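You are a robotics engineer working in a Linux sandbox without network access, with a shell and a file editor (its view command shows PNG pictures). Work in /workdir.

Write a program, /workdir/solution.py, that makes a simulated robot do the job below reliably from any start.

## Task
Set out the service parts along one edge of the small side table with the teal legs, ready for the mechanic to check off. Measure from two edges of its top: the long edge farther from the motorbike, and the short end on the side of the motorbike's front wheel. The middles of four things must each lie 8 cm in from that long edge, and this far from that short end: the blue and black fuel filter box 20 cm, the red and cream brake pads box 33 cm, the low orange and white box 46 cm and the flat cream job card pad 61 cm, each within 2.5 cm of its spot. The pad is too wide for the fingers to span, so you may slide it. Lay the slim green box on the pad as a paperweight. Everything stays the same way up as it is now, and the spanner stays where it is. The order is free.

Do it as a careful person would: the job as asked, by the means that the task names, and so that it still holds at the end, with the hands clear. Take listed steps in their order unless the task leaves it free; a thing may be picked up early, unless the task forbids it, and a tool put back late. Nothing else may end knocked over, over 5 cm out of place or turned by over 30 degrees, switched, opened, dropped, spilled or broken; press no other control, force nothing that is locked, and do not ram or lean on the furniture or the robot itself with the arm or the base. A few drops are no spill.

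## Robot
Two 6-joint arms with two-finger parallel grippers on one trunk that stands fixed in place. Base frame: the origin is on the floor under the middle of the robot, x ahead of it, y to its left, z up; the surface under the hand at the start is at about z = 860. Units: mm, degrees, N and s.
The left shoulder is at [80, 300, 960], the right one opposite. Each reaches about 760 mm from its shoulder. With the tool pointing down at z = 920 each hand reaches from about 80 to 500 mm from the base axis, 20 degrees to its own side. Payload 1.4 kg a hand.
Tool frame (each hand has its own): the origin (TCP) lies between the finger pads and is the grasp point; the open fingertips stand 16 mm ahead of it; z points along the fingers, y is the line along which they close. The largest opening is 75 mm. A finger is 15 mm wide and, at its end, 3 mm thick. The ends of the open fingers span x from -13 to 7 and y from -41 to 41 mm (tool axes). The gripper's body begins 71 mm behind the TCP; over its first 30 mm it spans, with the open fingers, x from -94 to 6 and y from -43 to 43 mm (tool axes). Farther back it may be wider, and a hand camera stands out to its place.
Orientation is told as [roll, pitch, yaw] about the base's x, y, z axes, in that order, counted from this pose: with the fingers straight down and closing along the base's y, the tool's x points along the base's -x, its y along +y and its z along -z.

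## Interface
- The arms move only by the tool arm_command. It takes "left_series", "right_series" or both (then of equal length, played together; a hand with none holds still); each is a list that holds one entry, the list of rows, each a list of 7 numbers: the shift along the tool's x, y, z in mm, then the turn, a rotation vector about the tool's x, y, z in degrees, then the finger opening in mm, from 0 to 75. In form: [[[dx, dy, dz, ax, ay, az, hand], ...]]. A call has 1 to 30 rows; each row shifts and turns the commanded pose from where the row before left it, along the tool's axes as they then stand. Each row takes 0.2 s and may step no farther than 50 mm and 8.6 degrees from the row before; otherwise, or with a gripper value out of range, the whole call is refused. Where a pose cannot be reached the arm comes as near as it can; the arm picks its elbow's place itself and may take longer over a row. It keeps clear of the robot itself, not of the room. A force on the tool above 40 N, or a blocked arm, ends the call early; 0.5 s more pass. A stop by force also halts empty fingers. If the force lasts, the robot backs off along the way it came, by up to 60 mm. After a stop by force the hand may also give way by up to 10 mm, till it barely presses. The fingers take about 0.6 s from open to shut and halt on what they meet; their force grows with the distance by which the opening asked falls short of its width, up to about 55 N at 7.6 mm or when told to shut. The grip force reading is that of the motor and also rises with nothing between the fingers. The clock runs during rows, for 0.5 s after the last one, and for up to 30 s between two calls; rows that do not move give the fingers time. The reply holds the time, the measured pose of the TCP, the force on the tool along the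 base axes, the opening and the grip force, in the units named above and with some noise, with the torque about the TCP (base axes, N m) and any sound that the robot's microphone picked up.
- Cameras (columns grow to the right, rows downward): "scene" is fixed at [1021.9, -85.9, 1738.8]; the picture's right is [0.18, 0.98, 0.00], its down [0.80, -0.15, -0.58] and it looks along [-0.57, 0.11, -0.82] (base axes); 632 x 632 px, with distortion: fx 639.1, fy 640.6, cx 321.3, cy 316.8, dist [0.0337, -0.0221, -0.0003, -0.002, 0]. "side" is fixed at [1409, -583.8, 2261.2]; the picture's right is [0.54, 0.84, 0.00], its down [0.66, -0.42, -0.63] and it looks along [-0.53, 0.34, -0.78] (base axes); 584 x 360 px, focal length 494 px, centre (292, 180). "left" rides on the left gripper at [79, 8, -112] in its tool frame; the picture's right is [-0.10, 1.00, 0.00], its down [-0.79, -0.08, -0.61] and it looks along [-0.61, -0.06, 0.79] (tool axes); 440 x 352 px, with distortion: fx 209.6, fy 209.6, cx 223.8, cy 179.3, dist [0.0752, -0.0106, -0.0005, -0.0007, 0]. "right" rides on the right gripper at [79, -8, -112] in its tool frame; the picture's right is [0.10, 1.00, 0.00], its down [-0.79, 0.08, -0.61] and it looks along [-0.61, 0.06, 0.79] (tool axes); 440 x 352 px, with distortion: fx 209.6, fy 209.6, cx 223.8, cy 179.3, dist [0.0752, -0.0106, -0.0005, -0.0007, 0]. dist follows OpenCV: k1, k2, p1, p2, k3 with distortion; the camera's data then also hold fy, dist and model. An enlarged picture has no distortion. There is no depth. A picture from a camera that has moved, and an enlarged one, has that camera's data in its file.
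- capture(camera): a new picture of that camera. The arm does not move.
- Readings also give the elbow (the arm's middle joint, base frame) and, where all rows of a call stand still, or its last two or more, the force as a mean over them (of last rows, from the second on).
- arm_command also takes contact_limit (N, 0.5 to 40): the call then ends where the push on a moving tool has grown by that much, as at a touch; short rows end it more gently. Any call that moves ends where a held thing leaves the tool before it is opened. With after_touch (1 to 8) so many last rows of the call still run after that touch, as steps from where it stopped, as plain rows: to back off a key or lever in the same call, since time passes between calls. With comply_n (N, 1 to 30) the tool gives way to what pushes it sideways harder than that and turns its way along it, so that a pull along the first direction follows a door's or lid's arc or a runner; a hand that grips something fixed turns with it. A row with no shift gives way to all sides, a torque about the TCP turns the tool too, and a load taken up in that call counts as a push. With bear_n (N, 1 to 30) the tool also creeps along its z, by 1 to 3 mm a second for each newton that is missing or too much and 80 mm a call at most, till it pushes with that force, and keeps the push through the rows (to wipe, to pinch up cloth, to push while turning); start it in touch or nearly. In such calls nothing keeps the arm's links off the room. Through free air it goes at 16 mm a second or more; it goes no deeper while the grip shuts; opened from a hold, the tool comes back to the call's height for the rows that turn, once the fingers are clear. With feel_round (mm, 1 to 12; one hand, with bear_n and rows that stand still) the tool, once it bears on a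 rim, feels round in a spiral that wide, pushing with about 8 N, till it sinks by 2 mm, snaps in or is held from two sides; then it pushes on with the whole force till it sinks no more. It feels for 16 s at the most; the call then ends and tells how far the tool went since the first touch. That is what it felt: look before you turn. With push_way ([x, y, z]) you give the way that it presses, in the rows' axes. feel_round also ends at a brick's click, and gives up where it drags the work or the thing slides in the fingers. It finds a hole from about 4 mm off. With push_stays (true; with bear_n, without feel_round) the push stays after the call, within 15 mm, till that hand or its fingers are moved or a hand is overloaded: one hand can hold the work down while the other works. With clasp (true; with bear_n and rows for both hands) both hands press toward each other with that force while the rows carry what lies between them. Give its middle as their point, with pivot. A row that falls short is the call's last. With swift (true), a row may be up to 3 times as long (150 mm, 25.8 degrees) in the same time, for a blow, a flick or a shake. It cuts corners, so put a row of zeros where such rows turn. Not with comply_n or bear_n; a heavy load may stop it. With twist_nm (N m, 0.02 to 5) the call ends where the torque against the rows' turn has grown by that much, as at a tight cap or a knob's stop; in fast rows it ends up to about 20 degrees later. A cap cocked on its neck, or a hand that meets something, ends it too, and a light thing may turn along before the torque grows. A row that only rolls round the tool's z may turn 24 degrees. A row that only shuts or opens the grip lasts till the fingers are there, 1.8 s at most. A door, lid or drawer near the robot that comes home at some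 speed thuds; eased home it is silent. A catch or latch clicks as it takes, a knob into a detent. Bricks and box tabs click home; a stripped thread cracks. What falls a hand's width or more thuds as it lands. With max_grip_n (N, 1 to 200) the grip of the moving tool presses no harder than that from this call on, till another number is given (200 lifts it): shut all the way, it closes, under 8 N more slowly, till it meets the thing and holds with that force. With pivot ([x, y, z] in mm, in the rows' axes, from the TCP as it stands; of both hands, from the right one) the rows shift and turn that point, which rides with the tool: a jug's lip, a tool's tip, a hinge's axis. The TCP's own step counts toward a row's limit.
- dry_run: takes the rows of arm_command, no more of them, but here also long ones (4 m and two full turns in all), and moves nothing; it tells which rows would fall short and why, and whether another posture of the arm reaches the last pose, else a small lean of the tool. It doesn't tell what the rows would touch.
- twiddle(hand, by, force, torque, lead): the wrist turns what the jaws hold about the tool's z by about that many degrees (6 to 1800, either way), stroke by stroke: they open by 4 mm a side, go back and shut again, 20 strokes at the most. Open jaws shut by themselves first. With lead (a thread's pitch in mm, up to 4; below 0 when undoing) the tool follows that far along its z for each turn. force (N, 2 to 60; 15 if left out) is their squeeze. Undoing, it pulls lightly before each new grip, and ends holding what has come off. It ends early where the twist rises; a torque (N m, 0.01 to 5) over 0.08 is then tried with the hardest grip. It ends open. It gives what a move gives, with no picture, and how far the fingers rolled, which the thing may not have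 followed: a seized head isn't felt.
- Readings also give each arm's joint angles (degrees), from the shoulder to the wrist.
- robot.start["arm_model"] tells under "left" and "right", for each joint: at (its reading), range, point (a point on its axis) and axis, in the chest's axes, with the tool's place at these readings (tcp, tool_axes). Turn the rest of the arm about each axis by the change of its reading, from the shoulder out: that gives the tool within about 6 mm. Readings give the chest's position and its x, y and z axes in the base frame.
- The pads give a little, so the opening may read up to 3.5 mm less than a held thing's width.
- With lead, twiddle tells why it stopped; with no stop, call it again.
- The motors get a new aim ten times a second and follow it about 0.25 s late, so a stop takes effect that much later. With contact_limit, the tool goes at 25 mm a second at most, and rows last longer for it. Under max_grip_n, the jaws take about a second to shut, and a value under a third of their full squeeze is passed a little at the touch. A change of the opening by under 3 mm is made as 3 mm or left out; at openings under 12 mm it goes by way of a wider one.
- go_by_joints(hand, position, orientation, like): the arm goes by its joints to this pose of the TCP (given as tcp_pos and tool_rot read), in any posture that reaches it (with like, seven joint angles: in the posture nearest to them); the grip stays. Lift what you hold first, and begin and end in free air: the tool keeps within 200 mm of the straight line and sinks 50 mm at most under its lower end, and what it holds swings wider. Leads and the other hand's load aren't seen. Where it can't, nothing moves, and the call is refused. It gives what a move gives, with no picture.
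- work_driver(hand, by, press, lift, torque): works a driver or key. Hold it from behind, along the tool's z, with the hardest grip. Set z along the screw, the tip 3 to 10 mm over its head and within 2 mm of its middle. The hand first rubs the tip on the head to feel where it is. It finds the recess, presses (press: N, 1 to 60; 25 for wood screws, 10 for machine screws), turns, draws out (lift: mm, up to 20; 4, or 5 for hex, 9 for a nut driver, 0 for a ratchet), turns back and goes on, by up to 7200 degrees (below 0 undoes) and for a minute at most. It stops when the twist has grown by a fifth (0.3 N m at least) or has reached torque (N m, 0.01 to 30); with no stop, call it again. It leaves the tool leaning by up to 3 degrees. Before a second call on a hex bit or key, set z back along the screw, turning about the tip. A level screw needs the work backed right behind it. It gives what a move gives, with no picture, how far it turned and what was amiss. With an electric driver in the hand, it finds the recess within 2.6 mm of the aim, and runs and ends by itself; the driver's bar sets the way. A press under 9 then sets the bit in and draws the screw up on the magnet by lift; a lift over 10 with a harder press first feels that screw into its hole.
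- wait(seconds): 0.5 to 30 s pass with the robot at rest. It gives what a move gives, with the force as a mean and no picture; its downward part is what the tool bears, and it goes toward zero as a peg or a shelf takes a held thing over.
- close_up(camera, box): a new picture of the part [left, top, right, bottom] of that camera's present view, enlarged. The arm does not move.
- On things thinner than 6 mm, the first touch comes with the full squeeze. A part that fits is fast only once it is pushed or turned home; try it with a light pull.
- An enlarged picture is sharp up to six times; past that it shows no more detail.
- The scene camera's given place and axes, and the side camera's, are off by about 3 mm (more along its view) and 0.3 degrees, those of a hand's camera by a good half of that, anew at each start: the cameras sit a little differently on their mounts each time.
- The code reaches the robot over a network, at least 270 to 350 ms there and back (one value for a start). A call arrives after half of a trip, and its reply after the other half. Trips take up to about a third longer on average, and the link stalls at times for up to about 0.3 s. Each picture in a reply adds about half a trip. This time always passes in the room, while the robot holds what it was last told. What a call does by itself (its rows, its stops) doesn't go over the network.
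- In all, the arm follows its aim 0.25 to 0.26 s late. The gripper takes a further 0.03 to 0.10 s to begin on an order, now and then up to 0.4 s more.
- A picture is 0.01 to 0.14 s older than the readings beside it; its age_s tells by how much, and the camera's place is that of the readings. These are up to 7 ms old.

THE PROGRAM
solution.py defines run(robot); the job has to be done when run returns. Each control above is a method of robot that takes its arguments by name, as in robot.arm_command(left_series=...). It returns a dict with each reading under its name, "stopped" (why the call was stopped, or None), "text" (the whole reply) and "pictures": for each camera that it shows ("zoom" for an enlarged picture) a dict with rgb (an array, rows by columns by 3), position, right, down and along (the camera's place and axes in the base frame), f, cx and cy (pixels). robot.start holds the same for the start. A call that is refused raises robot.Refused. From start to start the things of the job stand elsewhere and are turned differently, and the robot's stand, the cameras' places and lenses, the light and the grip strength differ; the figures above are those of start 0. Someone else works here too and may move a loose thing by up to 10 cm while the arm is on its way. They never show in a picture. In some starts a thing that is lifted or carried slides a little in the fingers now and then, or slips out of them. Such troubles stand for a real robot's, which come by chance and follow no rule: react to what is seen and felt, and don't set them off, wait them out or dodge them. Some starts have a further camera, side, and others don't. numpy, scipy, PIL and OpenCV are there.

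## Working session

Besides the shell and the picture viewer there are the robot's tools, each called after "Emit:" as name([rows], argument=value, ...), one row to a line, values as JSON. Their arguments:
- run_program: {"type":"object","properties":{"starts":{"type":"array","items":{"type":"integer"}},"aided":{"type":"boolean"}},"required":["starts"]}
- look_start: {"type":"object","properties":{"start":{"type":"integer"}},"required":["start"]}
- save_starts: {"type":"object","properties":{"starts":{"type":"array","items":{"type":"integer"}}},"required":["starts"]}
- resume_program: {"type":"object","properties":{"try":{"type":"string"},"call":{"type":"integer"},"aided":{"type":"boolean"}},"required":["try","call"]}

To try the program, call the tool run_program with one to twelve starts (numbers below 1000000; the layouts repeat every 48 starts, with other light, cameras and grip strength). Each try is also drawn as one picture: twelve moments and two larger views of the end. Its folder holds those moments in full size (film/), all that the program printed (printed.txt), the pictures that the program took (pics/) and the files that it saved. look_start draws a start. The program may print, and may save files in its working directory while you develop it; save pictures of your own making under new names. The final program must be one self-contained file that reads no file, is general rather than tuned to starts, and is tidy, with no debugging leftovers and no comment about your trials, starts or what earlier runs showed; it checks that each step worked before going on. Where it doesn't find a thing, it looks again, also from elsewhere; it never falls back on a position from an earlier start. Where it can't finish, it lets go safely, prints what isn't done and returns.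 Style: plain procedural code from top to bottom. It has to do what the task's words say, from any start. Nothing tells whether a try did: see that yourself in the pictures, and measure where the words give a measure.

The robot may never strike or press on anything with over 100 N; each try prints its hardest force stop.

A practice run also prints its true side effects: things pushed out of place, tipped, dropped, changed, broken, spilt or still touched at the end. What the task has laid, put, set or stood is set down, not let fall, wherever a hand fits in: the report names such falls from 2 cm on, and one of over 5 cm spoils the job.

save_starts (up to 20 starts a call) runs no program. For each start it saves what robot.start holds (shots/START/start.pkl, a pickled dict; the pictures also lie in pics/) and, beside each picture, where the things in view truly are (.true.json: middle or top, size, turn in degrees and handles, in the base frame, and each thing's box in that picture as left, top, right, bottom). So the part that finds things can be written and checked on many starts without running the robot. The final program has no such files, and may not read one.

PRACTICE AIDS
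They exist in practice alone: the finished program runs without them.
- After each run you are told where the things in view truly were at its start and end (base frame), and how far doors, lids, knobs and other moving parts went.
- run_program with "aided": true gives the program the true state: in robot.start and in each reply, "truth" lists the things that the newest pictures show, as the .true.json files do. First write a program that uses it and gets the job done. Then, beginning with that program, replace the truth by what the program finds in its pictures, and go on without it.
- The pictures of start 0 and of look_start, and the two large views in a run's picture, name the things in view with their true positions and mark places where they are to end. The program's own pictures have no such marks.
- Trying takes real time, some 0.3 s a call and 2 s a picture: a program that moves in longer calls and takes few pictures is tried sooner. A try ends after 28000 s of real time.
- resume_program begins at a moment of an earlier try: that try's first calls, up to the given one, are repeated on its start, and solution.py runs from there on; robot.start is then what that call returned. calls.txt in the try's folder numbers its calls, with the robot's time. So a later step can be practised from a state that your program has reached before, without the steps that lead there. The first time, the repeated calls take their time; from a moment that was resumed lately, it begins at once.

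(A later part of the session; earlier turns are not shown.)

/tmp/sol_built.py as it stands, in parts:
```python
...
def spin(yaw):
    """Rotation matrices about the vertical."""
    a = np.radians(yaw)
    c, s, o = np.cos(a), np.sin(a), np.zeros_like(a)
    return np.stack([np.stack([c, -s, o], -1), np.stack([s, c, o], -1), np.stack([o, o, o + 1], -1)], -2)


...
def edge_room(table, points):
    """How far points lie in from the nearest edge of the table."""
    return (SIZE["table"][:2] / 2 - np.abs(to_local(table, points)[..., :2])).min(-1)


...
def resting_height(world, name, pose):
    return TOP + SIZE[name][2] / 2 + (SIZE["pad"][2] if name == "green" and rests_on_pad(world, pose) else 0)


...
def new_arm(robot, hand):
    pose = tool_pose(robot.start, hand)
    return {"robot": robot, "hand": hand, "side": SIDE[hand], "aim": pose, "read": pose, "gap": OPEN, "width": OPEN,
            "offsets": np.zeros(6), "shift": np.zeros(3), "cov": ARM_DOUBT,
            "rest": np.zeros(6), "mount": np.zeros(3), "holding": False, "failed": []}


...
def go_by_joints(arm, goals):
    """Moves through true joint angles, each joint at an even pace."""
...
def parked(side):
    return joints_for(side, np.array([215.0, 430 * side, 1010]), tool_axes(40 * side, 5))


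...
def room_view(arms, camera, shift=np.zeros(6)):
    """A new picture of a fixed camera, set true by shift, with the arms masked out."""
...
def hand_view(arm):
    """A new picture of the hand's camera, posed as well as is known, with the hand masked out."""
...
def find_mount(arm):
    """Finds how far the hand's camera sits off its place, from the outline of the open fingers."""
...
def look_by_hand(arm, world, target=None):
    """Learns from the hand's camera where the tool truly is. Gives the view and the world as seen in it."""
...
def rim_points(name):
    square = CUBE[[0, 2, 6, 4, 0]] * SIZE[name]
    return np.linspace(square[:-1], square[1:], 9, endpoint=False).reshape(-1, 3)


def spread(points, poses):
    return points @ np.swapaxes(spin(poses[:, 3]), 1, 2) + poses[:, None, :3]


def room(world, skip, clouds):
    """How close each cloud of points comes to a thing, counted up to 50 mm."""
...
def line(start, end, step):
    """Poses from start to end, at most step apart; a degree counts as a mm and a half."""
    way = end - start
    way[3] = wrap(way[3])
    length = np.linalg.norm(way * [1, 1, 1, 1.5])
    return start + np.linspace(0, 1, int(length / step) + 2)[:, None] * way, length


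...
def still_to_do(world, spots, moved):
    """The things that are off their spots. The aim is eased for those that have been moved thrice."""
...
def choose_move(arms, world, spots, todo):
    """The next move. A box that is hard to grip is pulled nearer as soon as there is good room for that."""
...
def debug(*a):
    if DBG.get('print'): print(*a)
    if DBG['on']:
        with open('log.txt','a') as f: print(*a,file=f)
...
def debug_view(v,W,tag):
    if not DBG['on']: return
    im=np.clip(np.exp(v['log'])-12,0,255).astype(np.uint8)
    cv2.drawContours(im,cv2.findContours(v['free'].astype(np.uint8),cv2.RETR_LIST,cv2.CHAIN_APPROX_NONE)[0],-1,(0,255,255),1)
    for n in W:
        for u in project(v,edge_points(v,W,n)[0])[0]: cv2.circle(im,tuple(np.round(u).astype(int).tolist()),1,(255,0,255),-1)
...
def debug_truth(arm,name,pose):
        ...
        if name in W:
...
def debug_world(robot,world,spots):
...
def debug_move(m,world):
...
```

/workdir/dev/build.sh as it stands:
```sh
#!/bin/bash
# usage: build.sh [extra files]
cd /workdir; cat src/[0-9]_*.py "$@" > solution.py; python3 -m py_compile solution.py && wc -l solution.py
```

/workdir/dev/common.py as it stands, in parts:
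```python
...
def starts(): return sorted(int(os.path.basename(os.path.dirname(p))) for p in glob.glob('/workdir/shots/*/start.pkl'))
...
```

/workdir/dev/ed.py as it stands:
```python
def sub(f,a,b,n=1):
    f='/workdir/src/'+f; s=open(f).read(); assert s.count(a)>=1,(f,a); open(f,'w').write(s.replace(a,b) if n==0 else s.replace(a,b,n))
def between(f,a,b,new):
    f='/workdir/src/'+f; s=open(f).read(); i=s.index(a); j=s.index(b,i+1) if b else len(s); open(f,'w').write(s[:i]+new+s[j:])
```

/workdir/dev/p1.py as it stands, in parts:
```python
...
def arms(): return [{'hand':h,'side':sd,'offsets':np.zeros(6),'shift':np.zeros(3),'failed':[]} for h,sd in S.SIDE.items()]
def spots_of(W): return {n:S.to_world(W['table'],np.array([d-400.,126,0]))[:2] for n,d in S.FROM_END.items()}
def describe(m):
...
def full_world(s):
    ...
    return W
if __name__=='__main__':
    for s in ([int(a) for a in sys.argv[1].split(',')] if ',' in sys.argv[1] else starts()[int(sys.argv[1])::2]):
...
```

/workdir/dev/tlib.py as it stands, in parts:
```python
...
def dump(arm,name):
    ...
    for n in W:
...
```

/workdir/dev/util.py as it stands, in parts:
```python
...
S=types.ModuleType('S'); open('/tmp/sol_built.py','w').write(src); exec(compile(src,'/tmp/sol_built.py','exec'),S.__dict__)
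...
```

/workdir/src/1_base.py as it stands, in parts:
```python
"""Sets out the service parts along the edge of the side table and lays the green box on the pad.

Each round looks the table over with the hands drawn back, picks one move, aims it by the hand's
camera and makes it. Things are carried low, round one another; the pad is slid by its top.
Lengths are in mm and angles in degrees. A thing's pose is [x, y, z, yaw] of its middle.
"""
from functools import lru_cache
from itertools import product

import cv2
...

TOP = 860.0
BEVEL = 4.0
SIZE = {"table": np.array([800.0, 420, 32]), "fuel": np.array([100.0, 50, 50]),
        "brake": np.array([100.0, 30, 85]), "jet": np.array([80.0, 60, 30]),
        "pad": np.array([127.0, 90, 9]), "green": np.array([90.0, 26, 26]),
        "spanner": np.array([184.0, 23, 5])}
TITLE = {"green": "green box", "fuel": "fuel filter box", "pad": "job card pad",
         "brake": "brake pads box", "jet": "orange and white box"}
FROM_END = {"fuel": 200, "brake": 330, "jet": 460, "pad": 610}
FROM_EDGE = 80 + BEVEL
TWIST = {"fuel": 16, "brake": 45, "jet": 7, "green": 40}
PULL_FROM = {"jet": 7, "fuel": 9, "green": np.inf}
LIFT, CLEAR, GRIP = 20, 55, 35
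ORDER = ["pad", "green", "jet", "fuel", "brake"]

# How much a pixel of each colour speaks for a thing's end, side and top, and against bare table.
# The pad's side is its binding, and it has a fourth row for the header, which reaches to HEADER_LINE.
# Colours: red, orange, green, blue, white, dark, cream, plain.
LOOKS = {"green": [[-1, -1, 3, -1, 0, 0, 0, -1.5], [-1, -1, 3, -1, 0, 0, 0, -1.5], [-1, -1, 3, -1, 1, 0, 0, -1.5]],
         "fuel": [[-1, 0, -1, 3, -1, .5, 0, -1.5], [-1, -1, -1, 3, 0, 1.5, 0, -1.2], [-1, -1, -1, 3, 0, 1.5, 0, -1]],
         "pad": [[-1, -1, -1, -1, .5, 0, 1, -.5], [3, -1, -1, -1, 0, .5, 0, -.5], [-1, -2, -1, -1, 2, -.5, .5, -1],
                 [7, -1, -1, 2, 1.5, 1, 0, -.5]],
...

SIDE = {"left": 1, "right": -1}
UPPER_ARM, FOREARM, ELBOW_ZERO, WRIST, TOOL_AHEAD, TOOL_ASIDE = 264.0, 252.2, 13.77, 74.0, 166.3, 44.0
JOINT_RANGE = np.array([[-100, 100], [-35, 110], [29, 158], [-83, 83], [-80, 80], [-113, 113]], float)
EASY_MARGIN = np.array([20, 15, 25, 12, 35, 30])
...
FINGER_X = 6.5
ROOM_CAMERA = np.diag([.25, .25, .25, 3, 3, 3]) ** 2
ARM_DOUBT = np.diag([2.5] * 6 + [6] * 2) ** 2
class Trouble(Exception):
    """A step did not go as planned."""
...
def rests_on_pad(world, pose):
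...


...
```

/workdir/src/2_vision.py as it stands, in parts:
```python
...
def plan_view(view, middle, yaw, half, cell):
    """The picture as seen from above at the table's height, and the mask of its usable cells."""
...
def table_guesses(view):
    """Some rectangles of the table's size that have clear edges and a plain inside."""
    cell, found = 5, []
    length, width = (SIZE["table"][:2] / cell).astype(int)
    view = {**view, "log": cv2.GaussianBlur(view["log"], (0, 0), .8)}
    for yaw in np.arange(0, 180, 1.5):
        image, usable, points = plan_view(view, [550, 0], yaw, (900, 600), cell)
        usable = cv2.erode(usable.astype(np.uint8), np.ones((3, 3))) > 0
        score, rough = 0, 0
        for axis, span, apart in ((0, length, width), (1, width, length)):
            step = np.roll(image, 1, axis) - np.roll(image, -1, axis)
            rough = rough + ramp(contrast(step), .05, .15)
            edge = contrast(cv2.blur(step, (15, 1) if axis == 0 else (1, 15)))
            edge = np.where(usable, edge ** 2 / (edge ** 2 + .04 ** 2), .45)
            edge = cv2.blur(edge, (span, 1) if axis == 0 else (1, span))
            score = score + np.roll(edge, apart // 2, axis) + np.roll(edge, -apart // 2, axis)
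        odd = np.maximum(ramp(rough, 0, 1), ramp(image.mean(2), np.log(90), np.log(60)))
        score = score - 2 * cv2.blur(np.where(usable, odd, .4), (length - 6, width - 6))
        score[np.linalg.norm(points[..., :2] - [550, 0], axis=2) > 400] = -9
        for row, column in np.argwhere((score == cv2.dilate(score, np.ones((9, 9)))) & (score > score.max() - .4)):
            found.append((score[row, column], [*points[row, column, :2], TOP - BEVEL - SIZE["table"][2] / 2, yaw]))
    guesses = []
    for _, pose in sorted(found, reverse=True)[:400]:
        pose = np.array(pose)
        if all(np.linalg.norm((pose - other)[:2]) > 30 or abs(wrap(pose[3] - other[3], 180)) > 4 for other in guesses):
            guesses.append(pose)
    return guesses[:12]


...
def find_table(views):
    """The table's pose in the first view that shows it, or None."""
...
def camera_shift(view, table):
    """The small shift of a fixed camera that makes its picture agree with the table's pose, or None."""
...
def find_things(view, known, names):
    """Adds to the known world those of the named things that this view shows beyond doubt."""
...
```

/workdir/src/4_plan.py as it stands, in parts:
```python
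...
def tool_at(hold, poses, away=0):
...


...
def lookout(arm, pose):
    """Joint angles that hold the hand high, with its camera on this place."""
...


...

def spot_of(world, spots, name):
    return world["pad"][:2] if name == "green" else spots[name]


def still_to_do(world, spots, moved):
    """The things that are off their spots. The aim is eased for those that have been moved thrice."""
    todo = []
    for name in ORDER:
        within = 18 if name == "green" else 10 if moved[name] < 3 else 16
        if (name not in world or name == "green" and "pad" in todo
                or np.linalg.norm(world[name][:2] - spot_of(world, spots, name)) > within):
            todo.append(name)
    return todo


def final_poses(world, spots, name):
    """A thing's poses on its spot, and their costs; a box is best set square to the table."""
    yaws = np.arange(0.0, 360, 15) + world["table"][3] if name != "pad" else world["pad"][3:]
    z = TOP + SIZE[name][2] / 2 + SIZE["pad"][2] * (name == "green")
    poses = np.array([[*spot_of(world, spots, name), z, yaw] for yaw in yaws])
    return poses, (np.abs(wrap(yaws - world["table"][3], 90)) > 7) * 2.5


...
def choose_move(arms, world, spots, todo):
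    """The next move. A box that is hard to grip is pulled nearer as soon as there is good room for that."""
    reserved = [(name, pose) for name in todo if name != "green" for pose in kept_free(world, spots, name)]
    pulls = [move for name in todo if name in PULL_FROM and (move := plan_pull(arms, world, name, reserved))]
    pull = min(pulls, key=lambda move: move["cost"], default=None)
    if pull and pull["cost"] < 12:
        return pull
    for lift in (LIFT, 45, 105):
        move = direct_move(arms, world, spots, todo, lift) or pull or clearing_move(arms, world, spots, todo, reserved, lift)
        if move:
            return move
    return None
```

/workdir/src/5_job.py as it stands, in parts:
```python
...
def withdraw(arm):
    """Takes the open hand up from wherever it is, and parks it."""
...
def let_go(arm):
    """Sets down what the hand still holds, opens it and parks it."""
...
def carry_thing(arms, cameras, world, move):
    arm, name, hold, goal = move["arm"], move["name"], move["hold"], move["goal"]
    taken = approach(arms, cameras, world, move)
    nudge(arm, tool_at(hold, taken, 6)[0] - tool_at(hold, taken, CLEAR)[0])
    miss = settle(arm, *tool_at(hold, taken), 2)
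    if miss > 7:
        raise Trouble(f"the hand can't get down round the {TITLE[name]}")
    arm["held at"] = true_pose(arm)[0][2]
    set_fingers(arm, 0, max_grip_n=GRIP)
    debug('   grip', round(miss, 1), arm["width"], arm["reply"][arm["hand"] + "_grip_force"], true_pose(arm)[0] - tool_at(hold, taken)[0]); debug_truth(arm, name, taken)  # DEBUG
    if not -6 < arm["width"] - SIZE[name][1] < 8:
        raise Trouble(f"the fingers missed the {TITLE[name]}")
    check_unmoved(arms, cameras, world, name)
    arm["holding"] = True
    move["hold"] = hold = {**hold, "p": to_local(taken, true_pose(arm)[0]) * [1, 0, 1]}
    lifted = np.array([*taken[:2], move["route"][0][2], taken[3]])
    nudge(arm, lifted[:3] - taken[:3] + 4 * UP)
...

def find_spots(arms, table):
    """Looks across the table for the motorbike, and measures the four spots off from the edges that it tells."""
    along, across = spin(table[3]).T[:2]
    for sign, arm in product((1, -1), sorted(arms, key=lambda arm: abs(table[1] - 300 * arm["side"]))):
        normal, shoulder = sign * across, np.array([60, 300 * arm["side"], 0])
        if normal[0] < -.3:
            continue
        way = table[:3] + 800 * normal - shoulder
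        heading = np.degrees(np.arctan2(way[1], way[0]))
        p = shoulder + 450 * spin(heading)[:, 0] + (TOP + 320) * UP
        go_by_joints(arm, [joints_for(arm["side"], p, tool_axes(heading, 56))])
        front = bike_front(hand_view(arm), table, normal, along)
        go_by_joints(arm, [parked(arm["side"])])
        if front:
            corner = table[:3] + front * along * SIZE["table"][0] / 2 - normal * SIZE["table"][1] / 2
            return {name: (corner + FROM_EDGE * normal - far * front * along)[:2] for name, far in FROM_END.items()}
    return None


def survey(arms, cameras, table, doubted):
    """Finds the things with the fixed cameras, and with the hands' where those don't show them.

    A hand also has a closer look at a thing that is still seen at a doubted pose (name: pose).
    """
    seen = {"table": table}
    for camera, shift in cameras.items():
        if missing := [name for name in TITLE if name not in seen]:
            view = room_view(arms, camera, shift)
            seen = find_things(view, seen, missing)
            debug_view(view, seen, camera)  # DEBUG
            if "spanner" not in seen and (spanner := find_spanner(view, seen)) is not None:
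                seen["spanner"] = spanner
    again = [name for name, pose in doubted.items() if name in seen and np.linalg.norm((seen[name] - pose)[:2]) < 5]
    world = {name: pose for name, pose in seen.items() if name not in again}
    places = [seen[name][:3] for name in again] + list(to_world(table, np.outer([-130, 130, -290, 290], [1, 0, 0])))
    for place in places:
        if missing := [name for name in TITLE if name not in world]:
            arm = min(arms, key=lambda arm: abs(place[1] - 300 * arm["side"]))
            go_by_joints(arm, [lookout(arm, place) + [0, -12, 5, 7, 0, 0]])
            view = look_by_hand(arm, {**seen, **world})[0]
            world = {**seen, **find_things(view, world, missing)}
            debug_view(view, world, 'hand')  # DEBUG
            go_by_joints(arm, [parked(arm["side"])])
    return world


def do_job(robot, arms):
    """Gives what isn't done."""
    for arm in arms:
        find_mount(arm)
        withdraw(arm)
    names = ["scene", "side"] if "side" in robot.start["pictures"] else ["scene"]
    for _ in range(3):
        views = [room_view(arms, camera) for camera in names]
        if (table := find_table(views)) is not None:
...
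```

```bash
cd /workdir/dev; (OMP_NUM_THREADS=1 timeout 570 python3 p1.py 0 > /tmp/o0 2>&1 & OMP_NUM_THREADS=1 timeout 570 python3 p1.py 1 > /tmp/o1 2>&1; wait); cat /tmp/o0 /tmp/o1 | sort -n | cut -c1-230
```

```text
0 OK pad~:l l15 c1 | green:l l52 t-10 c6 | jet:l l42 c1 | fuel:r l30 c1 | brake:r l42 t-27 c7 21s
1 OK pad~:l l15 c1 | green:l l42 c2 | jet:r l52 t-7 b12 c6 | fuel:r l15 c1 | brake:r l42 t-27 c7 18s
2 OK pad~:l l15 c1 | green:l l52 t-10 c7 | jet:l l52 t7 b22 c8 | fuel:r l30 c2 | brake:r l42 t-27 c7 20s
3 OK pad~:l l30 c3 | green:l l42 t-10 c4 | jet:l l42 c2 | fuel:r l52 c3 | brake:r l52 t-18 c5 20s
4 OK pad~:l l15 c1 | green:l l42 c2 | jet^:l l47 c7 STAGE[563. 372.  71.] | jet:l l42 t-7 c4 | fuel:l l30 c2 | brake:l l70 t27 c9 44s
5 OK pad~:l l15 c3 | green:l l42 c3 | jet:l l42 c2 | brake:r l52 t-18 c6 | fuel:r l42 c3 21s
6 OK pad~:l l15 c1 | brake:r l42 t-9 c2 | jet:r l52 c4 | fuel:r l42 c3 | green:l l52 t40 b25 c17 48s
7 OK pad~:l l30 c3 | green:l l42 c3 | jet:l l42 c2 | fuel:r l30 c1 | brake:r l42 t-27 c7 18s
8 OK pad~:l l30 c3 | green:l l52 c6 | jet:l l42 c2 | fuel:r l30 c2 | brake:r l42 t-27 c6 18s
9 OK pad~:l l15 c0 | green:l l0 t10 b14 c4 | jet:l l42 c3 | fuel:l l30 c2 | brake:r l62 t-9 c5 14s
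10 OK pad~:l l15 c1 | green:l l42 t-10 c6 | jet:l l42 t7 c7 | fuel:l l42 c4 | brake:r l30 t-9 c2 21s
11 OK jet^:l l30 c10 STAGE[463. 221.  87.] | pad~:l l15 c1 | green:l l42 c5 | jet:l l42 t7 c6 | fuel:r l15 c1 | brake:r l70 t-18 c8 36s
12 OK pad~:l l15 c2 | green:l l42 c3 | jet:l l52 c3 | fuel:r l15 c2 | brake:r l42 t-18 c5 15s
13 OK pad~:l l15 c1 | jet:l l42 c2 | green:l l42 t-30 c7 | fuel:r l30 c1 | brake:r l52 t-18 c6 23s
14 OK pad~:l l15 c1 | green:l l42 c3 | fuel:r l15 c1 | jet:r l42 t7 c2 | brake:r l70 t-36 b-28 c16 15s
15 OK pad~:l l15 c2 | green:l l42 t20 c5 | jet^:l l42 c3 STAGE[ 489.  210. -115.] | jet:l l42 t-7 c2 | brake:r l30 t-9 c4 | fuel:r l15 c1 38s
16 OK pad~:l l30 c3 | green:l l42 c2 | jet:r l42 c2 | fuel:r l42 t8 c4 | brake:r l42 t-18 c5 16s
17 FAIL fuel:l l42 c1 | brake:r l30 c3 | jet:r l52 c8 STAGE[597.  -4. 225.] | STUCK ['pad', 'green', 'jet'] 35s
18 OK pad~:l l15 c2 | green:l l42 t-10 c4 | jet:l l42 c3 | fuel:l l52 c3 | brake:r l70 t-36 b-28 c16 19s
19 OK pad~:l l15 c0 | jet:l l42 c2 | fuel:l l42 c3 | brake:r l42 t-9 c3 | green:l l42 t20 c10 43s
20 OK pad~:l l30 c4 | green:r l52 c3 | jet:r l42 c2 | fuel:r l30 c1 | brake:r l42 t-27 c7 19s
21 OK pad~:l l15 c1 | green:l l42 c6 | jet:l l42 t-7 c4 | fuel:l l42 c3 | brake:r l52 t-18 c5 24s
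22 OK pad~:l l15 c1 | green:r l52 t-10 c4 | jet:l l42 c2 | fuel:r l15 c0 | brake:r l52 t-27 c8 16s
23 OK pad~:l l30 c3 | jet:l l42 c1 | green:l l52 t-10 c7 | fuel:r l30 c1 | brake:r l70 t-36 b-28 c15 26s
24 OK pad~:l l15 c1 | green:l l42 c2 | jet:l l42 c3 | fuel:l l52 t-8 c5 | brake:r l42 t-9 c2 23s
25 OK pad~:l l15 c1 | green:l l42 t20 c7 | jet:l l42 c9 | fuel:l l42 t-8 c3 | brake:l l70 t18 c6 18s
26 OK pad~:l l15 c2 | green:l l52 t-10 c5 | jet:r l42 c2 | fuel:r l30 c3 | brake:r l42 t-27 c6 20s
27 OK pad~:l l15 c4 | green:l l42 t-30 c8 | jet:r l42 t-7 c2 | fuel:r l15 c1 | brake:r l70 t27 c11 20s
28 OK pad~:l l15 c2 | green:l l42 c3 | jet:l l42 c1 | fuel:l l52 c3 | brake:r l42 t-9 c3 16s
29 OK pad~:l l15 c1 | green:l l42 c4 | jet:r l42 t-7 c2 | fuel:r l30 c1 | brake:r l30 t-27 c7 14s
30 OK pad~:l l15 c1 | green:l l42 c3 | jet:l l42 c5 | fuel:l l30 c2 | brake:l l62 t9 c4 22s
31 OK pad~:l l15 c1 | green:l l42 c2 | jet:l l42 c2 | fuel:r l30 c1 | brake:r l42 t27 c7 18s
32 OK pad~:l l15 c1 | green:l l42 t-10 c4 | jet:l l52 t7 c3 | fuel:r l30 c2 | brake:r l70 t-27 b-15 c11 19s
33 OK pad~:l l30 b14 c7 | jet^:r l57 c8 STAGE[540. -80.  95.] | green:l l42 c3 | jet:l l52 t7 c3 | fuel:r l15 c1 | brake:r l70 t45 b44 c24 24s
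34 OK pad~:l l15 c1 | green:l l42 c2 | jet:l l42 c2 | fuel:r l42 c2 | brake:r l70 t-27 c11 19s
35 OK pad~:l l15 c1 | green:l l52 t30 c9 | jet:l l42 t-7 c2 | brake:r l42 t-9 c2 | fuel:r l52 c5 23s
37 OK pad~:l l15 c1 | green:l l42 c4 | fuel:r l30 c1 | brake:l l30 c1 | jet:r l42 c3 21s
38 OK pad~:l l30 c3 | jet:l l42 c2 | fuel:r l42 c2 | brake:r l30 t-27 c7 | green:l l52 t30 b-32 c17 35s
39 OK pad~:l l15 c2 | green:l l42 c3 | jet:l l42 c2 | fuel:r l15 c0 | brake:r l52 t-18 c5 13s
```

```bash
cd /workdir/dev; cat > p4.py <<'E'
from p1 import *
def trial(s,seed):
    rng=np.random.default_rng(seed); W=full_world(s); sp=spots_of(W); A=arms(); out=[]
    victim=rng.choice(list(S.TITLE)); slip=rng.choice(['green','jet','fuel','brake']); hist=[]
    for k in range(16):
        todo=S.still_to_do(W,sp,dict.fromkeys(S.TITLE,0))
        if not todo: return True,out,hist
        m=S.choose_move(A,W,sp,todo); hist.append(dict(W))
        if not m: return False,out+['STUCK '+str({n:W[n][[0,1,3]].round().tolist() for n in todo})],hist
        n=m['name']; m['tw']=m['hold']['taken'][3]-W[n][3]; m['lift']=m['route'][0][2]-W[n][2]
        if n==victim:
            victim=None
            for _ in range(50):
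                p=W[n]+np.append(S.spin(rng.uniform(0,360))[:,0]*rng.uniform(40,100),0)
                rim=S.spread(S.rim_points(n),p[None])
                if S.edge_room(W['table'],rim[0]).min()>0 and S.room(W,[n],rim)[0]>8: W[n]=p; out.append(f'[{n} moved]'); break
            continue
        if n==slip and m['hold']['kind']=='grip':
            slip=None
            P=np.vstack([S.line(a,b,5)[0] for a,b in zip(m['route'],m['route'][1:])]); p=P[rng.integers(len(P))].copy(); p[2]=S.resting_height(W,n,p)
            if n!='green' and S.room(W,[n],S.spread(S.rim_points(n),p[None]))[0]<1: continue
            W[n]=p; out.append(f'[{n} slip]'); continue
        W[n]=m['goal']; m['final']=n not in S.still_to_do(W,sp,dict.fromkeys(S.TITLE,0)); out.append(describe(m))
    return False,out,hist
if __name__=='__main__':
  for rep in range(int(sys.argv[2]),int(sys.argv[3])):
    for s in starts()[int(sys.argv[1])::2]:
        if s==17: continue
        ok,out,hist=trial(s,1000*rep+s); print(s,rep,'OK' if ok else 'FAIL',' | '.join(out),flush=True)
        if not ok: pickle.dump(hist,open(f'/tmp/fail_{s}_{rep}.pkl','wb'))
E
(OMP_NUM_THREADS=1 nohup python3 p4.py 0 0 3 > /tmp/mc0 2>&1 &) ; (OMP_NUM_THREADS=1 nohup python3 p4.py 1 0 3 > /tmp/mc1 2>&1 &)
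```

```text
(no output)
```

Emit:
run_program(starts=[52,100,102,107,111,119,123,129,134,150,158,162], aided=true)

```text
start 52: the program ran to its end; ended at 439 s after 200 calls; force stops 0; side effects: none; picture: runs/019_start52/film.png
truly, at the start (base frame, mm): job card pad middle [419.0, 214.0, 864.0], turned -90.0 degrees; side table top top [550.0, 150.0, 860.0], turned 90.0 degrees; jet kit box middle [651.0, 356.0, 875.0], turned 83.0 degrees; spark plug box middle [558.0, 426.0, 873.0], turned 175.0 degrees; fuel filter box middle [602.0, 241.0, 885.0], turned 0.0 degrees; brake pads box middle [687.0, 125.0, 902.0], turned -90.0 degrees; 12 mm spanner middle [710.0, 300.0, 863.0], turned -90.0 degrees
truly, at the end (base frame, mm): job card pad middle [421.0, 357.0, 864.0], turned -91.0 degrees; side table top top [550.0, 150.0, 860.0], turned 90.0 degrees; jet kit box middle [417.0, 213.0, 875.0], turned 6.0 degrees; spark plug box middle [423.0, 355.0, 882.0], turned 180.0 degrees; fuel filter box middle [413.0, -50.0, 885.0], turned 0.0 degrees; brake pads box middle [419.0, 79.0, 902.0], turned 0.0 degrees
Trying again: the orange and white box is not where it was
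All parts are set out.

start 100: the program ran to its end; ended at 440 s after 207 calls; force stops 0; side effects: none; picture: runs/019_start100/film.png
truly, at the start (base frame, mm): job card pad middle [419.0, 214.0, 864.0], turned -90.0 degrees; side table top top [550.0, 150.0, 860.0], turned 90.0 degrees; jet kit box middle [651.0, 356.0, 875.0], turned 83.0 degrees; spark plug box middle [558.0, 426.0, 873.0], turned 175.0 degrees; fuel filter box middle [602.0, 241.0, 885.0], turned 0.0 degrees; brake pads box middle [687.0, 125.0, 902.0], turned -90.0 degrees; 12 mm spanner middle [710.0, 300.0, 863.0], turned -90.0 degrees
truly, at the end (base frame, mm): job card pad middle [417.0, 356.0, 864.0], turned -90.0 degrees; side table top top [550.0, 150.0, 860.0], turned 90.0 degrees; jet kit box middle [415.0, 211.0, 875.0], turned 6.0 degrees; spark plug box middle [417.0, 354.0, 882.0], turned 180.0 degrees; fuel filter box middle [415.0, -50.0, 885.0], turned 0.0 degrees; brake pads box middle [418.0, 76.0, 902.0], turned -1.0 degrees
All parts are set out.

start 102: the program ran to its end; ended at 440 s after 213 calls; force stops 0; side effects: none; picture: runs/019_start102/film.png
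truly, at the start (base frame, mm): job card pad middle [408.0, 86.0, 864.0], turned -90.0 degrees; side table top top [550.0, 50.0, 860.0], turned 90.0 degrees; jet kit box middle [585.0, 41.0, 875.0], turned 60.0 degrees; spark plug box middle [668.0, 193.0, 873.0], turned -88.0 degrees; fuel filter box middle [633.0, -101.0, 885.0], turned 0.0 degrees; brake pads box middle [504.0, -139.0, 902.0], turned -90.0 degrees; 12 mm spanner middle [710.0, -24.0, 863.0], turned -90.0 degrees
truly, at the end (base frame, mm): job card pad middle [416.0, 261.0, 864.0], turned -89.0 degrees; side table top top [550.0, 50.0, 860.0], turned 90.0 degrees; jet kit box middle [412.0, 113.0, 875.0], turned 1.0 degrees; spark plug box middle [422.0, 253.0, 882.0], turned -46.0 degrees; fuel filter box middle [418.0, -154.0, 885.0], turned 90.0 degrees; brake pads box middle [416.0, -20.0, 902.0], turned -90.0 degrees
Trying again: the job card pad is not where it was
All parts are set out.

start 107: the program ran to its end; ended at 439 s after 205 calls; force stops 0; side effects: none; picture: runs/019_start107/film.png
truly, at the start (base frame, mm): job card pad middle [339.0, 93.0, 864.0], turned -90.0 degrees; side table top top [500.0, 0.0, 860.0], turned 90.0 degrees; jet kit box middle [513.0, 215.0, 875.0], turned 83.0 degrees; spark plug box middle [613.0, 234.0, 873.0], turned 49.0 degrees; fuel filter box middle [427.0, -110.0, 885.0], turned 0.0 degrees; brake pads box middle [645.0, -126.0, 902.0], turned -90.0 degrees; 12 mm spanner middle [660.0, 40.0, 863.0], turned -90.0 degrees
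truly, at the end (base frame, mm): job card pad middle [364.0, 200.0, 864.0], turned -90.0 degrees; side table top top [500.0, 0.0, 860.0], turned 90.0 degrees; jet kit box middle [362.0, 62.0, 875.0], turned 1.0 degrees; spark plug box middle [366.0, 208.0, 882.0], turned -89.0 degrees; fuel filter box middle [363.0, -201.0, 885.0], turned -1.0 degrees; brake pads box middle [368.0, -74.0, 902.0], turned -178.0 degrees
All parts are set out.

start 111: the program ran to its end; ended at 465 s after 228 calls; force stops 0; side effects: none; picture: runs/019_start111/film.png
truly, at the start (base frame, mm): job card pad middle [405.0, 97.0, 864.0], turned -90.0 degrees; side table top top [550.0, 150.0, 860.0], turned 90.0 degrees; jet kit box middle [598.0, 159.0, 875.0], turned -115.0 degrees; spark plug box middle [508.0, 239.0, 873.0], turned -97.0 degrees; fuel filter box middle [465.0, -74.0, 885.0], turned 0.0 degrees; brake pads box middle [442.0, -176.0, 902.0], turned -90.0 degrees; 12 mm spanner middle [710.0, 70.0, 863.0], turned -90.0 degrees
truly, at the end (base frame, mm): job card pad middle [409.0, 361.0, 864.0], turned -89.0 degrees; side table top top [550.0, 150.0, 860.0], turned 90.0 degrees; jet kit box middle [419.0, 208.0, 875.0], turned -180.0 degrees; spark plug box middle [411.0, 361.0, 882.0], turned -1.0 degrees; fuel filter box middle [414.0, -54.0, 885.0], turned 0.0 degrees; brake pads box middle [417.0, 82.0, 902.0], turned -90.0 degrees
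Trying again: the left arm stopped: stopped in row 8 (left hand): the held thing left the tool; the commanded pose is now the measured one
All parts are set out.

start 119: the program ran to its end; ended at 387 s after 200 calls; force stops 0; side effects: none; picture: runs/019_start119/film.png
truly, at the start (base frame, mm): job card pad middle [429.0, -79.0, 864.0], turned -90.0 degrees; side table top top [550.0, 50.0, 860.0], turned 90.0 degrees; jet kit box middle [527.0, 135.0, 875.0], turned -5.0 degrees; spark plug box middle [685.0, 166.0, 873.0], turned -148.0 degrees; fuel filter box middle [590.0, -201.0, 885.0], turned 0.0 degrees; brake pads box middle [699.0, -183.0, 902.0], turned -90.0 degrees; 12 mm spanner middle [710.0, -11.0, 863.0], turned -90.0 degrees
truly, at the end (base frame, mm): job card pad middle [408.0, 257.0, 864.0], turned -90.0 degrees; side table top top [550.0, 50.0, 860.0], turned 90.0 degrees; jet kit box middle [414.0, 111.0, 875.0], turned -1.0 degrees; spark plug box middle [408.0, 255.0, 882.0], turned -135.0 degrees; fuel filter box middle [416.0, -152.0, 885.0], turned 0.0 degrees; brake pads box middle [415.0, -24.0, 902.0], turned -177.0 degrees
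All parts are set out.

start 123: the program ran to its end; ended at 425 s after 218 calls; force stops 0; side effects: none; picture: runs/019_start123/film.png
truly, at the start (base frame, mm): job card pad middle [403.0, -55.0, 864.0], turned -90.0 degrees; side table top top [550.0, 50.0, 860.0], turned 90.0 degrees; jet kit box middle [474.0, 86.0, 875.0], turned 100.0 degrees; spark plug box middle [627.0, 248.0, 873.0], turned -106.0 degrees; fuel filter box middle [522.0, -155.0, 885.0], turned 0.0 degrees; brake pads box middle [631.0, -299.0, 902.0], turned -90.0 degrees; 12 mm spanner middle [710.0, -1.0, 863.0], turned -90.0 degrees
truly, at the end (base frame, mm): job card pad middle [419.0, 259.0, 864.0], turned -89.0 degrees; side table top top [550.0, 50.0, 860.0], turned 90.0 degrees; jet kit box middle [416.0, 112.0, 875.0], turned -179.0 degrees; spark plug box middle [412.0, 264.0, 882.0], turned -177.0 degrees; fuel filter box middle [415.0, -149.0, 885.0], turned 0.0 degrees; brake pads box middle [420.0, -20.0, 902.0], turned -179.0 degrees
All parts are set out.

start 129: the program ran to its end; ended at 481 s after 244 calls; force stops 0; side effects: none; picture: runs/019_start129/film.png
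truly, at the start (base frame, mm): job card pad middle [537.0, -47.0, 864.0], turned -90.0 degrees; side table top top [550.0, 0.0, 860.0], turned 90.0 degrees; jet kit box middle [650.0, -70.0, 875.0], turned 95.0 degrees; spark plug box middle [612.0, 116.0, 873.0], turned -63.0 degrees; fuel filter box middle [490.0, -254.0, 885.0], turned 0.0 degrees; brake pads box middle [712.0, -328.0, 902.0], turned -90.0 degrees; 12 mm spanner middle [710.0, -122.0, 863.0], turned -90.0 degrees
truly, at the end (base frame, mm): job card pad middle [416.0, 213.0, 864.0], turned -89.0 degrees; side table top top [550.0, 0.0, 860.0], turned 90.0 degrees; jet kit box middle [416.0, 62.0, 875.0], turned 180.0 degrees; spark plug box middle [415.0, 216.0, 882.0], turned 0.0 degrees; fuel filter box middle [412.0, -203.0, 885.0], turned 0.0 degrees; brake pads box middle [414.0, -70.0, 902.0], turned 0.0 degrees
All parts are set out.

start 134: the program ran to its end; ended at 427 s after 210 calls; force stops 0; side effects: none; picture: runs/019_start134/film.png
truly, at the start (base frame, mm): job card pad middle [398.0, -81.0, 864.0], turned -90.0 degrees; side table top top [550.0, 50.0, 860.0], turned 90.0 degrees; jet kit box middle [538.0, 91.0, 875.0], turned 5.0 degrees; spark plug box middle [711.0, 149.0, 873.0], turned 108.0 degrees; fuel filter box middle [599.0, -99.0, 885.0], turned 0.0 degrees; brake pads box middle [495.0, -286.0, 902.0], turned -90.0 degrees
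truly, at the end (base frame, mm): job card pad middle [418.0, 261.0, 864.0], turned -89.0 degrees; side table top top [550.0, 50.0, 860.0], turned 90.0 degrees; jet kit box middle [420.0, 112.0, 875.0], turned 0.0 degrees; spark plug box middle [420.0, 256.0, 882.0], turned 119.0 degrees; fuel filter box middle [416.0, -149.0, 885.0], turned 1.0 degrees; brake pads box middle [412.0, -19.0, 902.0], turned -89.0 degrees
All parts are set out.

start 150: the program ran to its end; ended at 393 s after 185 calls; force stops 0; side effects: none; picture: runs/019_start150/film.png
truly, at the start (base frame, mm): job card pad middle [408.0, 86.0, 864.0], turned -90.0 degrees; side table top top [550.0, 50.0, 860.0], turned 90.0 degrees; jet kit box middle [585.0, 41.0, 875.0], turned 60.0 degrees; spark plug box middle [668.0, 193.0, 873.0], turned -88.0 degrees; fuel filter box middle [633.0, -101.0, 885.0], turned 0.0 degrees; brake pads box middle [504.0, -139.0, 902.0], turned -90.0 degrees; 12 mm spanner middle [710.0, -24.0, 863.0], turned -90.0 degrees
truly, at the end (base frame, mm): job card pad middle [415.0, 248.0, 864.0], turned -90.0 degrees; side table top top [550.0, 50.0, 860.0], turned 90.0 degrees; jet kit box middle [417.0, 113.0, 875.0], turned 0.0 degrees; spark plug box middle [423.0, 237.0, 882.0], turned -59.0 degrees; fuel filter box middle [417.0, -153.0, 885.0], turned 0.0 degrees; brake pads box middle [415.0, -20.0, 902.0], turned -90.0 degrees
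All parts are set out.

start 158: the program ran to its end; ended at 449 s after 236 calls; force stops 0; side effects: none; picture: runs/019_start158/film.png
truly, at the start (base frame, mm): job card pad middle [394.0, 100.0, 864.0], turned -90.0 degrees; side table top top [550.0, 50.0, 860.0], turned 90.0 degrees; jet kit box middle [577.0, -7.0, 875.0], turned 51.0 degrees; spark plug box middle [626.0, 121.0, 873.0], turned 18.0 degrees; fuel filter box middle [491.0, -108.0, 885.0], turned 0.0 degrees; brake pads box middle [680.0, -276.0, 902.0], turned -90.0 degrees; 12 mm spanner middle [710.0, -23.0, 863.0], turned -90.0 degrees
truly, at the end (base frame, mm): job card pad middle [416.0, 259.0, 864.0], turned -90.0 degrees; side table top top [550.0, 50.0, 860.0], turned 90.0 degrees; jet kit box middle [410.0, 107.0, 875.0], turned 91.0 degrees; spark plug box middle [422.0, 257.0, 882.0], turned 0.0 degrees; fuel filter box middle [414.0, -154.0, 885.0], turned 0.0 degrees; brake pads box middle [417.0, -24.0, 902.0], turned 0.0 degrees
Trying again: the job card pad is not where it was
All parts are set out.

start 162: the program ran to its end; ended at 433 s after 229 calls; force stops 0; side effects: none; picture: runs/019_start162/film.png
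truly, at the start (base frame, mm): job card pad middle [410.0, -1.0, 864.0], turned -90.0 degrees; side table top top [550.0, 50.0, 860.0], turned 90.0 degrees; jet kit box middle [517.0, 29.0, 875.0], turned -76.0 degrees; spark plug box middle [616.0, 233.0, 873.0], turned -119.0 degrees; fuel filter box middle [630.0, 5.0, 885.0], turned 0.0 degrees; brake pads box middle [685.0, -241.0, 902.0], turned -90.0 degrees; 12 mm spanner middle [710.0, -47.0, 863.0], turned -90.0 degrees
truly, at the end (base frame, mm): job card pad middle [412.0, 269.0, 864.0], turned -89.0 degrees; side table top top [550.0, 50.0, 860.0], turned 90.0 degrees; jet kit box middle [414.0, 106.0, 875.0], turned -1.0 degrees; spark plug box middle [413.0, 272.0, 882.0], turned -180.0 degrees; fuel filter box middle [416.0, -151.0, 885.0], turned 0.0 degrees; brake pads box middle [415.0, -19.0, 902.0], turned -180.0 degrees
All parts are set out.
```

```bash
sleep 420; cat /tmp/mc0 /tmp/mc1 | wc -l; grep -hv " OK " /tmp/mc0 /tmp/mc1 | cut -c1-330
```

```text
75
```

```bash
cd /workdir && cat > /tmp/ed4.py <<'E'
import sys; sys.path.insert(0,'dev')
from ed import *
between('1_base.py','"""Sets out','from functools','''"""Sets out the service parts along the edge of the side table and lays the green box on the pad.

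Each round looks the table over with the hands drawn back, picks one move, aims it by the hand's
camera and makes it; the next round's look checks it. Boxes are carried low, round one another, and
one that is hard to grip where it stands is first pulled nearer. The pad is slid by its top.
Lengths are in mm and angles in degrees. A thing's pose is [x, y, z, yaw] of its middle, and a
"world" holds such poses by name.
"""
''')
between('1_base.py','TOP = 860.0','# How much a pixel','''TOP = 860.0
BEVEL = 4.0
SIZE = {"table": np.array([800.0, 420, 32]), "fuel": np.array([100.0, 50, 50]),
        "brake": np.array([100.0, 30, 85]), "jet": np.array([80.0, 60, 30]),
        "pad": np.array([127.0, 90, 9]), "green": np.array([90.0, 26, 26]),
        "spanner": np.array([184.0, 23, 5])}
TITLE = {"green": "green box", "fuel": "fuel filter box", "pad": "job card pad",
         "brake": "brake pads box", "jet": "orange and white box"}
FROM_END = {"fuel": 200, "brake": 330, "jet": 460, "pad": 610}
FROM_EDGE = 80 + BEVEL
ORDER = ["pad", "green", "jet", "fuel", "brake"]
MOST_MOVES = 24

# How far askew the open fingers fit round each box, and from what cost of its grip it is pulled nearer.
TWIST = {"fuel": 16, "brake": 45, "jet": 7, "green": 40}
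PULL_FROM = {"jet": 7, "fuel": 9, "green": np.inf}
LIFTS = (20, 45, 105)
CLEAR = 55
GRIP_FORCE = 35

''')
sub('1_base.py','''SIDE = {"left": 1, "right": -1}
''','''SIDE = {"left": 1, "right": -1}
WORKSPACE, WORKSPACE_RADIUS = np.array([550.0, 0, TOP]), 400
''')
sub('1_base.py','''ROOM_CAMERA = np.diag''','''# Covariances: of a fixed camera's turn and place; of an arm's joint readings and the place of its foot.
ROOM_CAMERA = np.diag''')
sub('2_vision.py','plan_view(view, [550, 0], yaw','plan_view(view, WORKSPACE, yaw')
sub('2_vision.py','score[np.linalg.norm(points[..., :2] - [550, 0], axis=2) > 400] = -9','score[np.linalg.norm(points - WORKSPACE, axis=2) > WORKSPACE_RADIUS] = -9')
sub('4_plan.py','for lift in (LIFT, 45, 105):','for lift in LIFTS:')
sub('5_job.py','max_grip_n=GRIP)','max_grip_n=GRIP_FORCE)')
between('4_plan.py','def spot_of','def final_poses','''def spot_of(world, spots, name):
    return (world["pad"][:2] + spots["pad"]) / 2 if name == "green" else spots[name]


def still_to_do(world, spots, moved):
    """The things that are off their spots. The aim is eased for the laden pad and for what was moved thrice."""
    todo, laden = [], "green" in world and rests_on_pad(world, world["green"])
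    for name in ORDER:
        within = 18 if name == "green" else 15 if moved[name] >= 3 or name == "pad" and laden else 10
        if (name not in world or name == "green" and "pad" in todo
                or np.linalg.norm(world[name][:2] - spot_of(world, spots, name)) > within):
            todo.append(name)
    return todo


''')
sub('5_job.py','''def find_spots(arms''','''def look_down(arms, place, world):
    """The view of the nearer hand's camera from high over a place, set true by what is known of the world."""
    arm = min(arms, key=lambda arm: abs(place[1] - 300 * arm["side"]))
    go_by_joints(arm, [lookout(arm, place) + [0, -12, 5, 7, 0, 0]])
    view = look_by_hand(arm, world)[0] if world else hand_view(arm)
    go_by_joints(arm, [parked(arm["side"])])
    return view


def locate_table(arms, names):
    """Gives the table's pose, and the shift of each of the named fixed cameras that shows it."""
    for places in ([], [], [WORKSPACE + [0, 250 * side, 0] for side in SIDE.values()]):
        views = [room_view(arms, camera) for camera in names]
        table = find_table(views + [look_down(arms, place, {}) for place in places])
        if table is not None:
            shifts = {camera: camera_shift(view, table) for camera, view in zip(names, views)}
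            return table, {camera: shift for camera, shift in shifts.items() if shift is not None}
    raise Trouble("the table was not found")


def find_spots(arms''')
sub('5_job.py','''for name, far in FROM_END.items()}
    return None
''','''for name, far in FROM_END.items()}
    raise Trouble("the motorbike was not found")
''')
between('5_job.py','            arm = min(arms, key=lambda arm: abs(place[1] - 300 * arm["side"]))\n            go_by','def do_job','''            view = look_down(arms, place, {**seen, **world})
            world = {**seen, **find_things(view, world, missing)}
            debug_view(view, world, 'hand')  # DEBUG
    return world


# ---------------------------------------------------------------- the whole job

''')
between('5_job.py','def do_job',None,'''def do_job(robot, arms, todo):
    """Works through the job, keeping in todo the things that were last seen off their spots."""
    for arm in arms:
        find_mount(arm)
        withdraw(arm)
    table, cameras = locate_table(arms, ["scene", "side"] if "side" in robot.start["pictures"] else ["scene"])
    spots = find_spots(arms, table)
    debug('table', table, cameras, spots)  # DEBUG
    moved, doubted = dict.fromkeys(TITLE, 0), {}
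    for moves_left in range(MOST_MOVES, -1, -1):
        world, doubted = survey(arms, cameras, table, doubted), {}
        debug_world(robot, world, spots)  # DEBUG
        todo[:] = still_to_do(world, spots, moved)
        found = [name for name in todo if name in world and (name != "green" or "pad" in world)]
        move = moves_left and choose_move(arms, world, spots, found)
        if not move:
            return
        debug_move(move, world)  # DEBUG
        try:
            make = {"grip": carry_thing, "press": slide_thing, "hook": pull_thing}[move["hold"]["kind"]]
            make(arms, cameras, world, move)
            moved[move["name"]] += 1
        except (Trouble, robot.Refused) as trouble:
            print(f"Trying again: {trouble}")
            debug(move["arm"]["reply"]["text"]); debug_truth(move["arm"], move["name"], world[move["name"]])  # DEBUG
            move["arm"]["failed"].append(tool_at(move["hold"], move["hold"]["taken"]))
            doubted = {move["name"]: world[move["name"]]}
            let_go(move["arm"])


def run(robot):
    arms, todo = [new_arm(robot, hand) for hand in SIDE], list(ORDER)
    try:
        do_job(robot, arms, todo)
    except (Trouble, robot.Refused, np.linalg.LinAlgError) as trouble:
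        print(f"Stopping: {trouble}")
        for arm in arms:
            let_go(arm)
    print("Not in place: " + ", ".join(TITLE[name] for name in todo) if todo else "All parts are set out.")
''')
E
python3 /tmp/ed4.py && dev/build.sh; cat /tmp/mc0 /tmp/mc1 | wc -l; grep -hv " OK " /tmp/mc0 /tmp/mc1 | cut -c1-330; sed -n '/^def survey/,/^def do_job/p' src/5_job.py; grep -v "# DEBUG" <(cat src/[1-5]_*.py) | awk 'length>120{print NR": "length": "$0}'
```

```text
1528 solution.py
79
2 2 FAIL pad~:l l15 c1 | green:l l52 t-10 c7 | [jet moved] | fuel:r l30 c2 | [brake slip] | brake:r l30 c3 | STUCK {'jet': [672.0, 81.0, -79.0]}
def survey(arms, cameras, table, doubted):
    """Finds the things with the fixed cameras, and with the hands' where those don't show them.

    A hand also has a closer look at a thing that is still seen at a doubted pose (name: pose).
    """
    seen = {"table": table}
    for camera, shift in cameras.items():
        if missing := [name for name in TITLE if name not in seen]:
            view = room_view(arms, camera, shift)
            seen = find_things(view, seen, missing)
            debug_view(view, seen, camera)  # DEBUG
            if "spanner" not in seen and (spanner := find_spanner(view, seen)) is not None:
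                seen["spanner"] = spanner
    again = [name for name, pose in doubted.items() if name in seen and np.linalg.norm((seen[name] - pose)[:2]) < 5]
    world = {name: pose for name, pose in seen.items() if name not in again}
    places = [seen[name][:3] for name in again] + list(to_world(table, np.outer([-130, 130, -290, 290], [1, 0, 0])))
    for place in places:
        if missing := [name for name in TITLE if name not in world]:
            view = look_down(arms, place, {**seen, **world})
            world = {**seen, **find_things(view, world, missing)}
            debug_view(view, world, 'hand')  # DEBUG
    return world


# ---------------------------------------------------------------- the whole job

def do_job(robot, arms, todo):
47: 121:          "brake": [[3, 0, -1, -1, -.5, -.5, 0, -1.5], [2, 0, -1, -1, .5, .5, 1.5, -.6], [2, 0, -1, -1, 2, -.5, 1, -1.5]],
497: 126:             return fit_edges(view, {"table": pose}, {"table": 20.0}, ROOM_CAMERA, view["eye"], (4, 4, 3, 3, 2, 2))[2]["table"]
560: 126:     total = evidence(view, row_sums(shares * shown[..., None], name), name, world[name][None, :3], spin(world[name][None, 3]))
1027: 122:     weights = (cost[first] + cost[second]) / 2 * np.repeat(np.linalg.norm(steps * np.array([15, 15, 22]), axis=1), a.size)
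1077: 123:     goal_costs = goal_costs + crowding(room(world, [name, "pad"] if name == "green" and goals[0, 2] > TOP + 20 else [name],
1087: 123:                 cost += crowding(room(world, [name], spread(rim_points(name), line(pose, hold["taken"], 10)[0][1:]))).max()
1101: 125:                 best = {"name": name, "arm": arm, "hold": hold, "cost": cost + route[0], "route": route[1], "goal": route[2]}
1130: 125:                       + visit_costs(arm, world, name, hold, poses) + np.minimum(to_grip(poses), 25) + 12 * ramp(gaps, 35, 5))
1226: 125:         move = direct_move(arms, world, spots, todo, lift) or pull or clearing_move(arms, world, spots, todo, reserved, lift)
1244: 123:         go(arm, [(first, axes)] * bool(np.isfinite(strain(arm, first, axes))) + [(ends[0][best], ends[1][best])], SLOW + 6)
1265: 123:         for name in gone(room_view(arms, camera, shift), world, [name for name in TITLE if name in world and name != but]):
```

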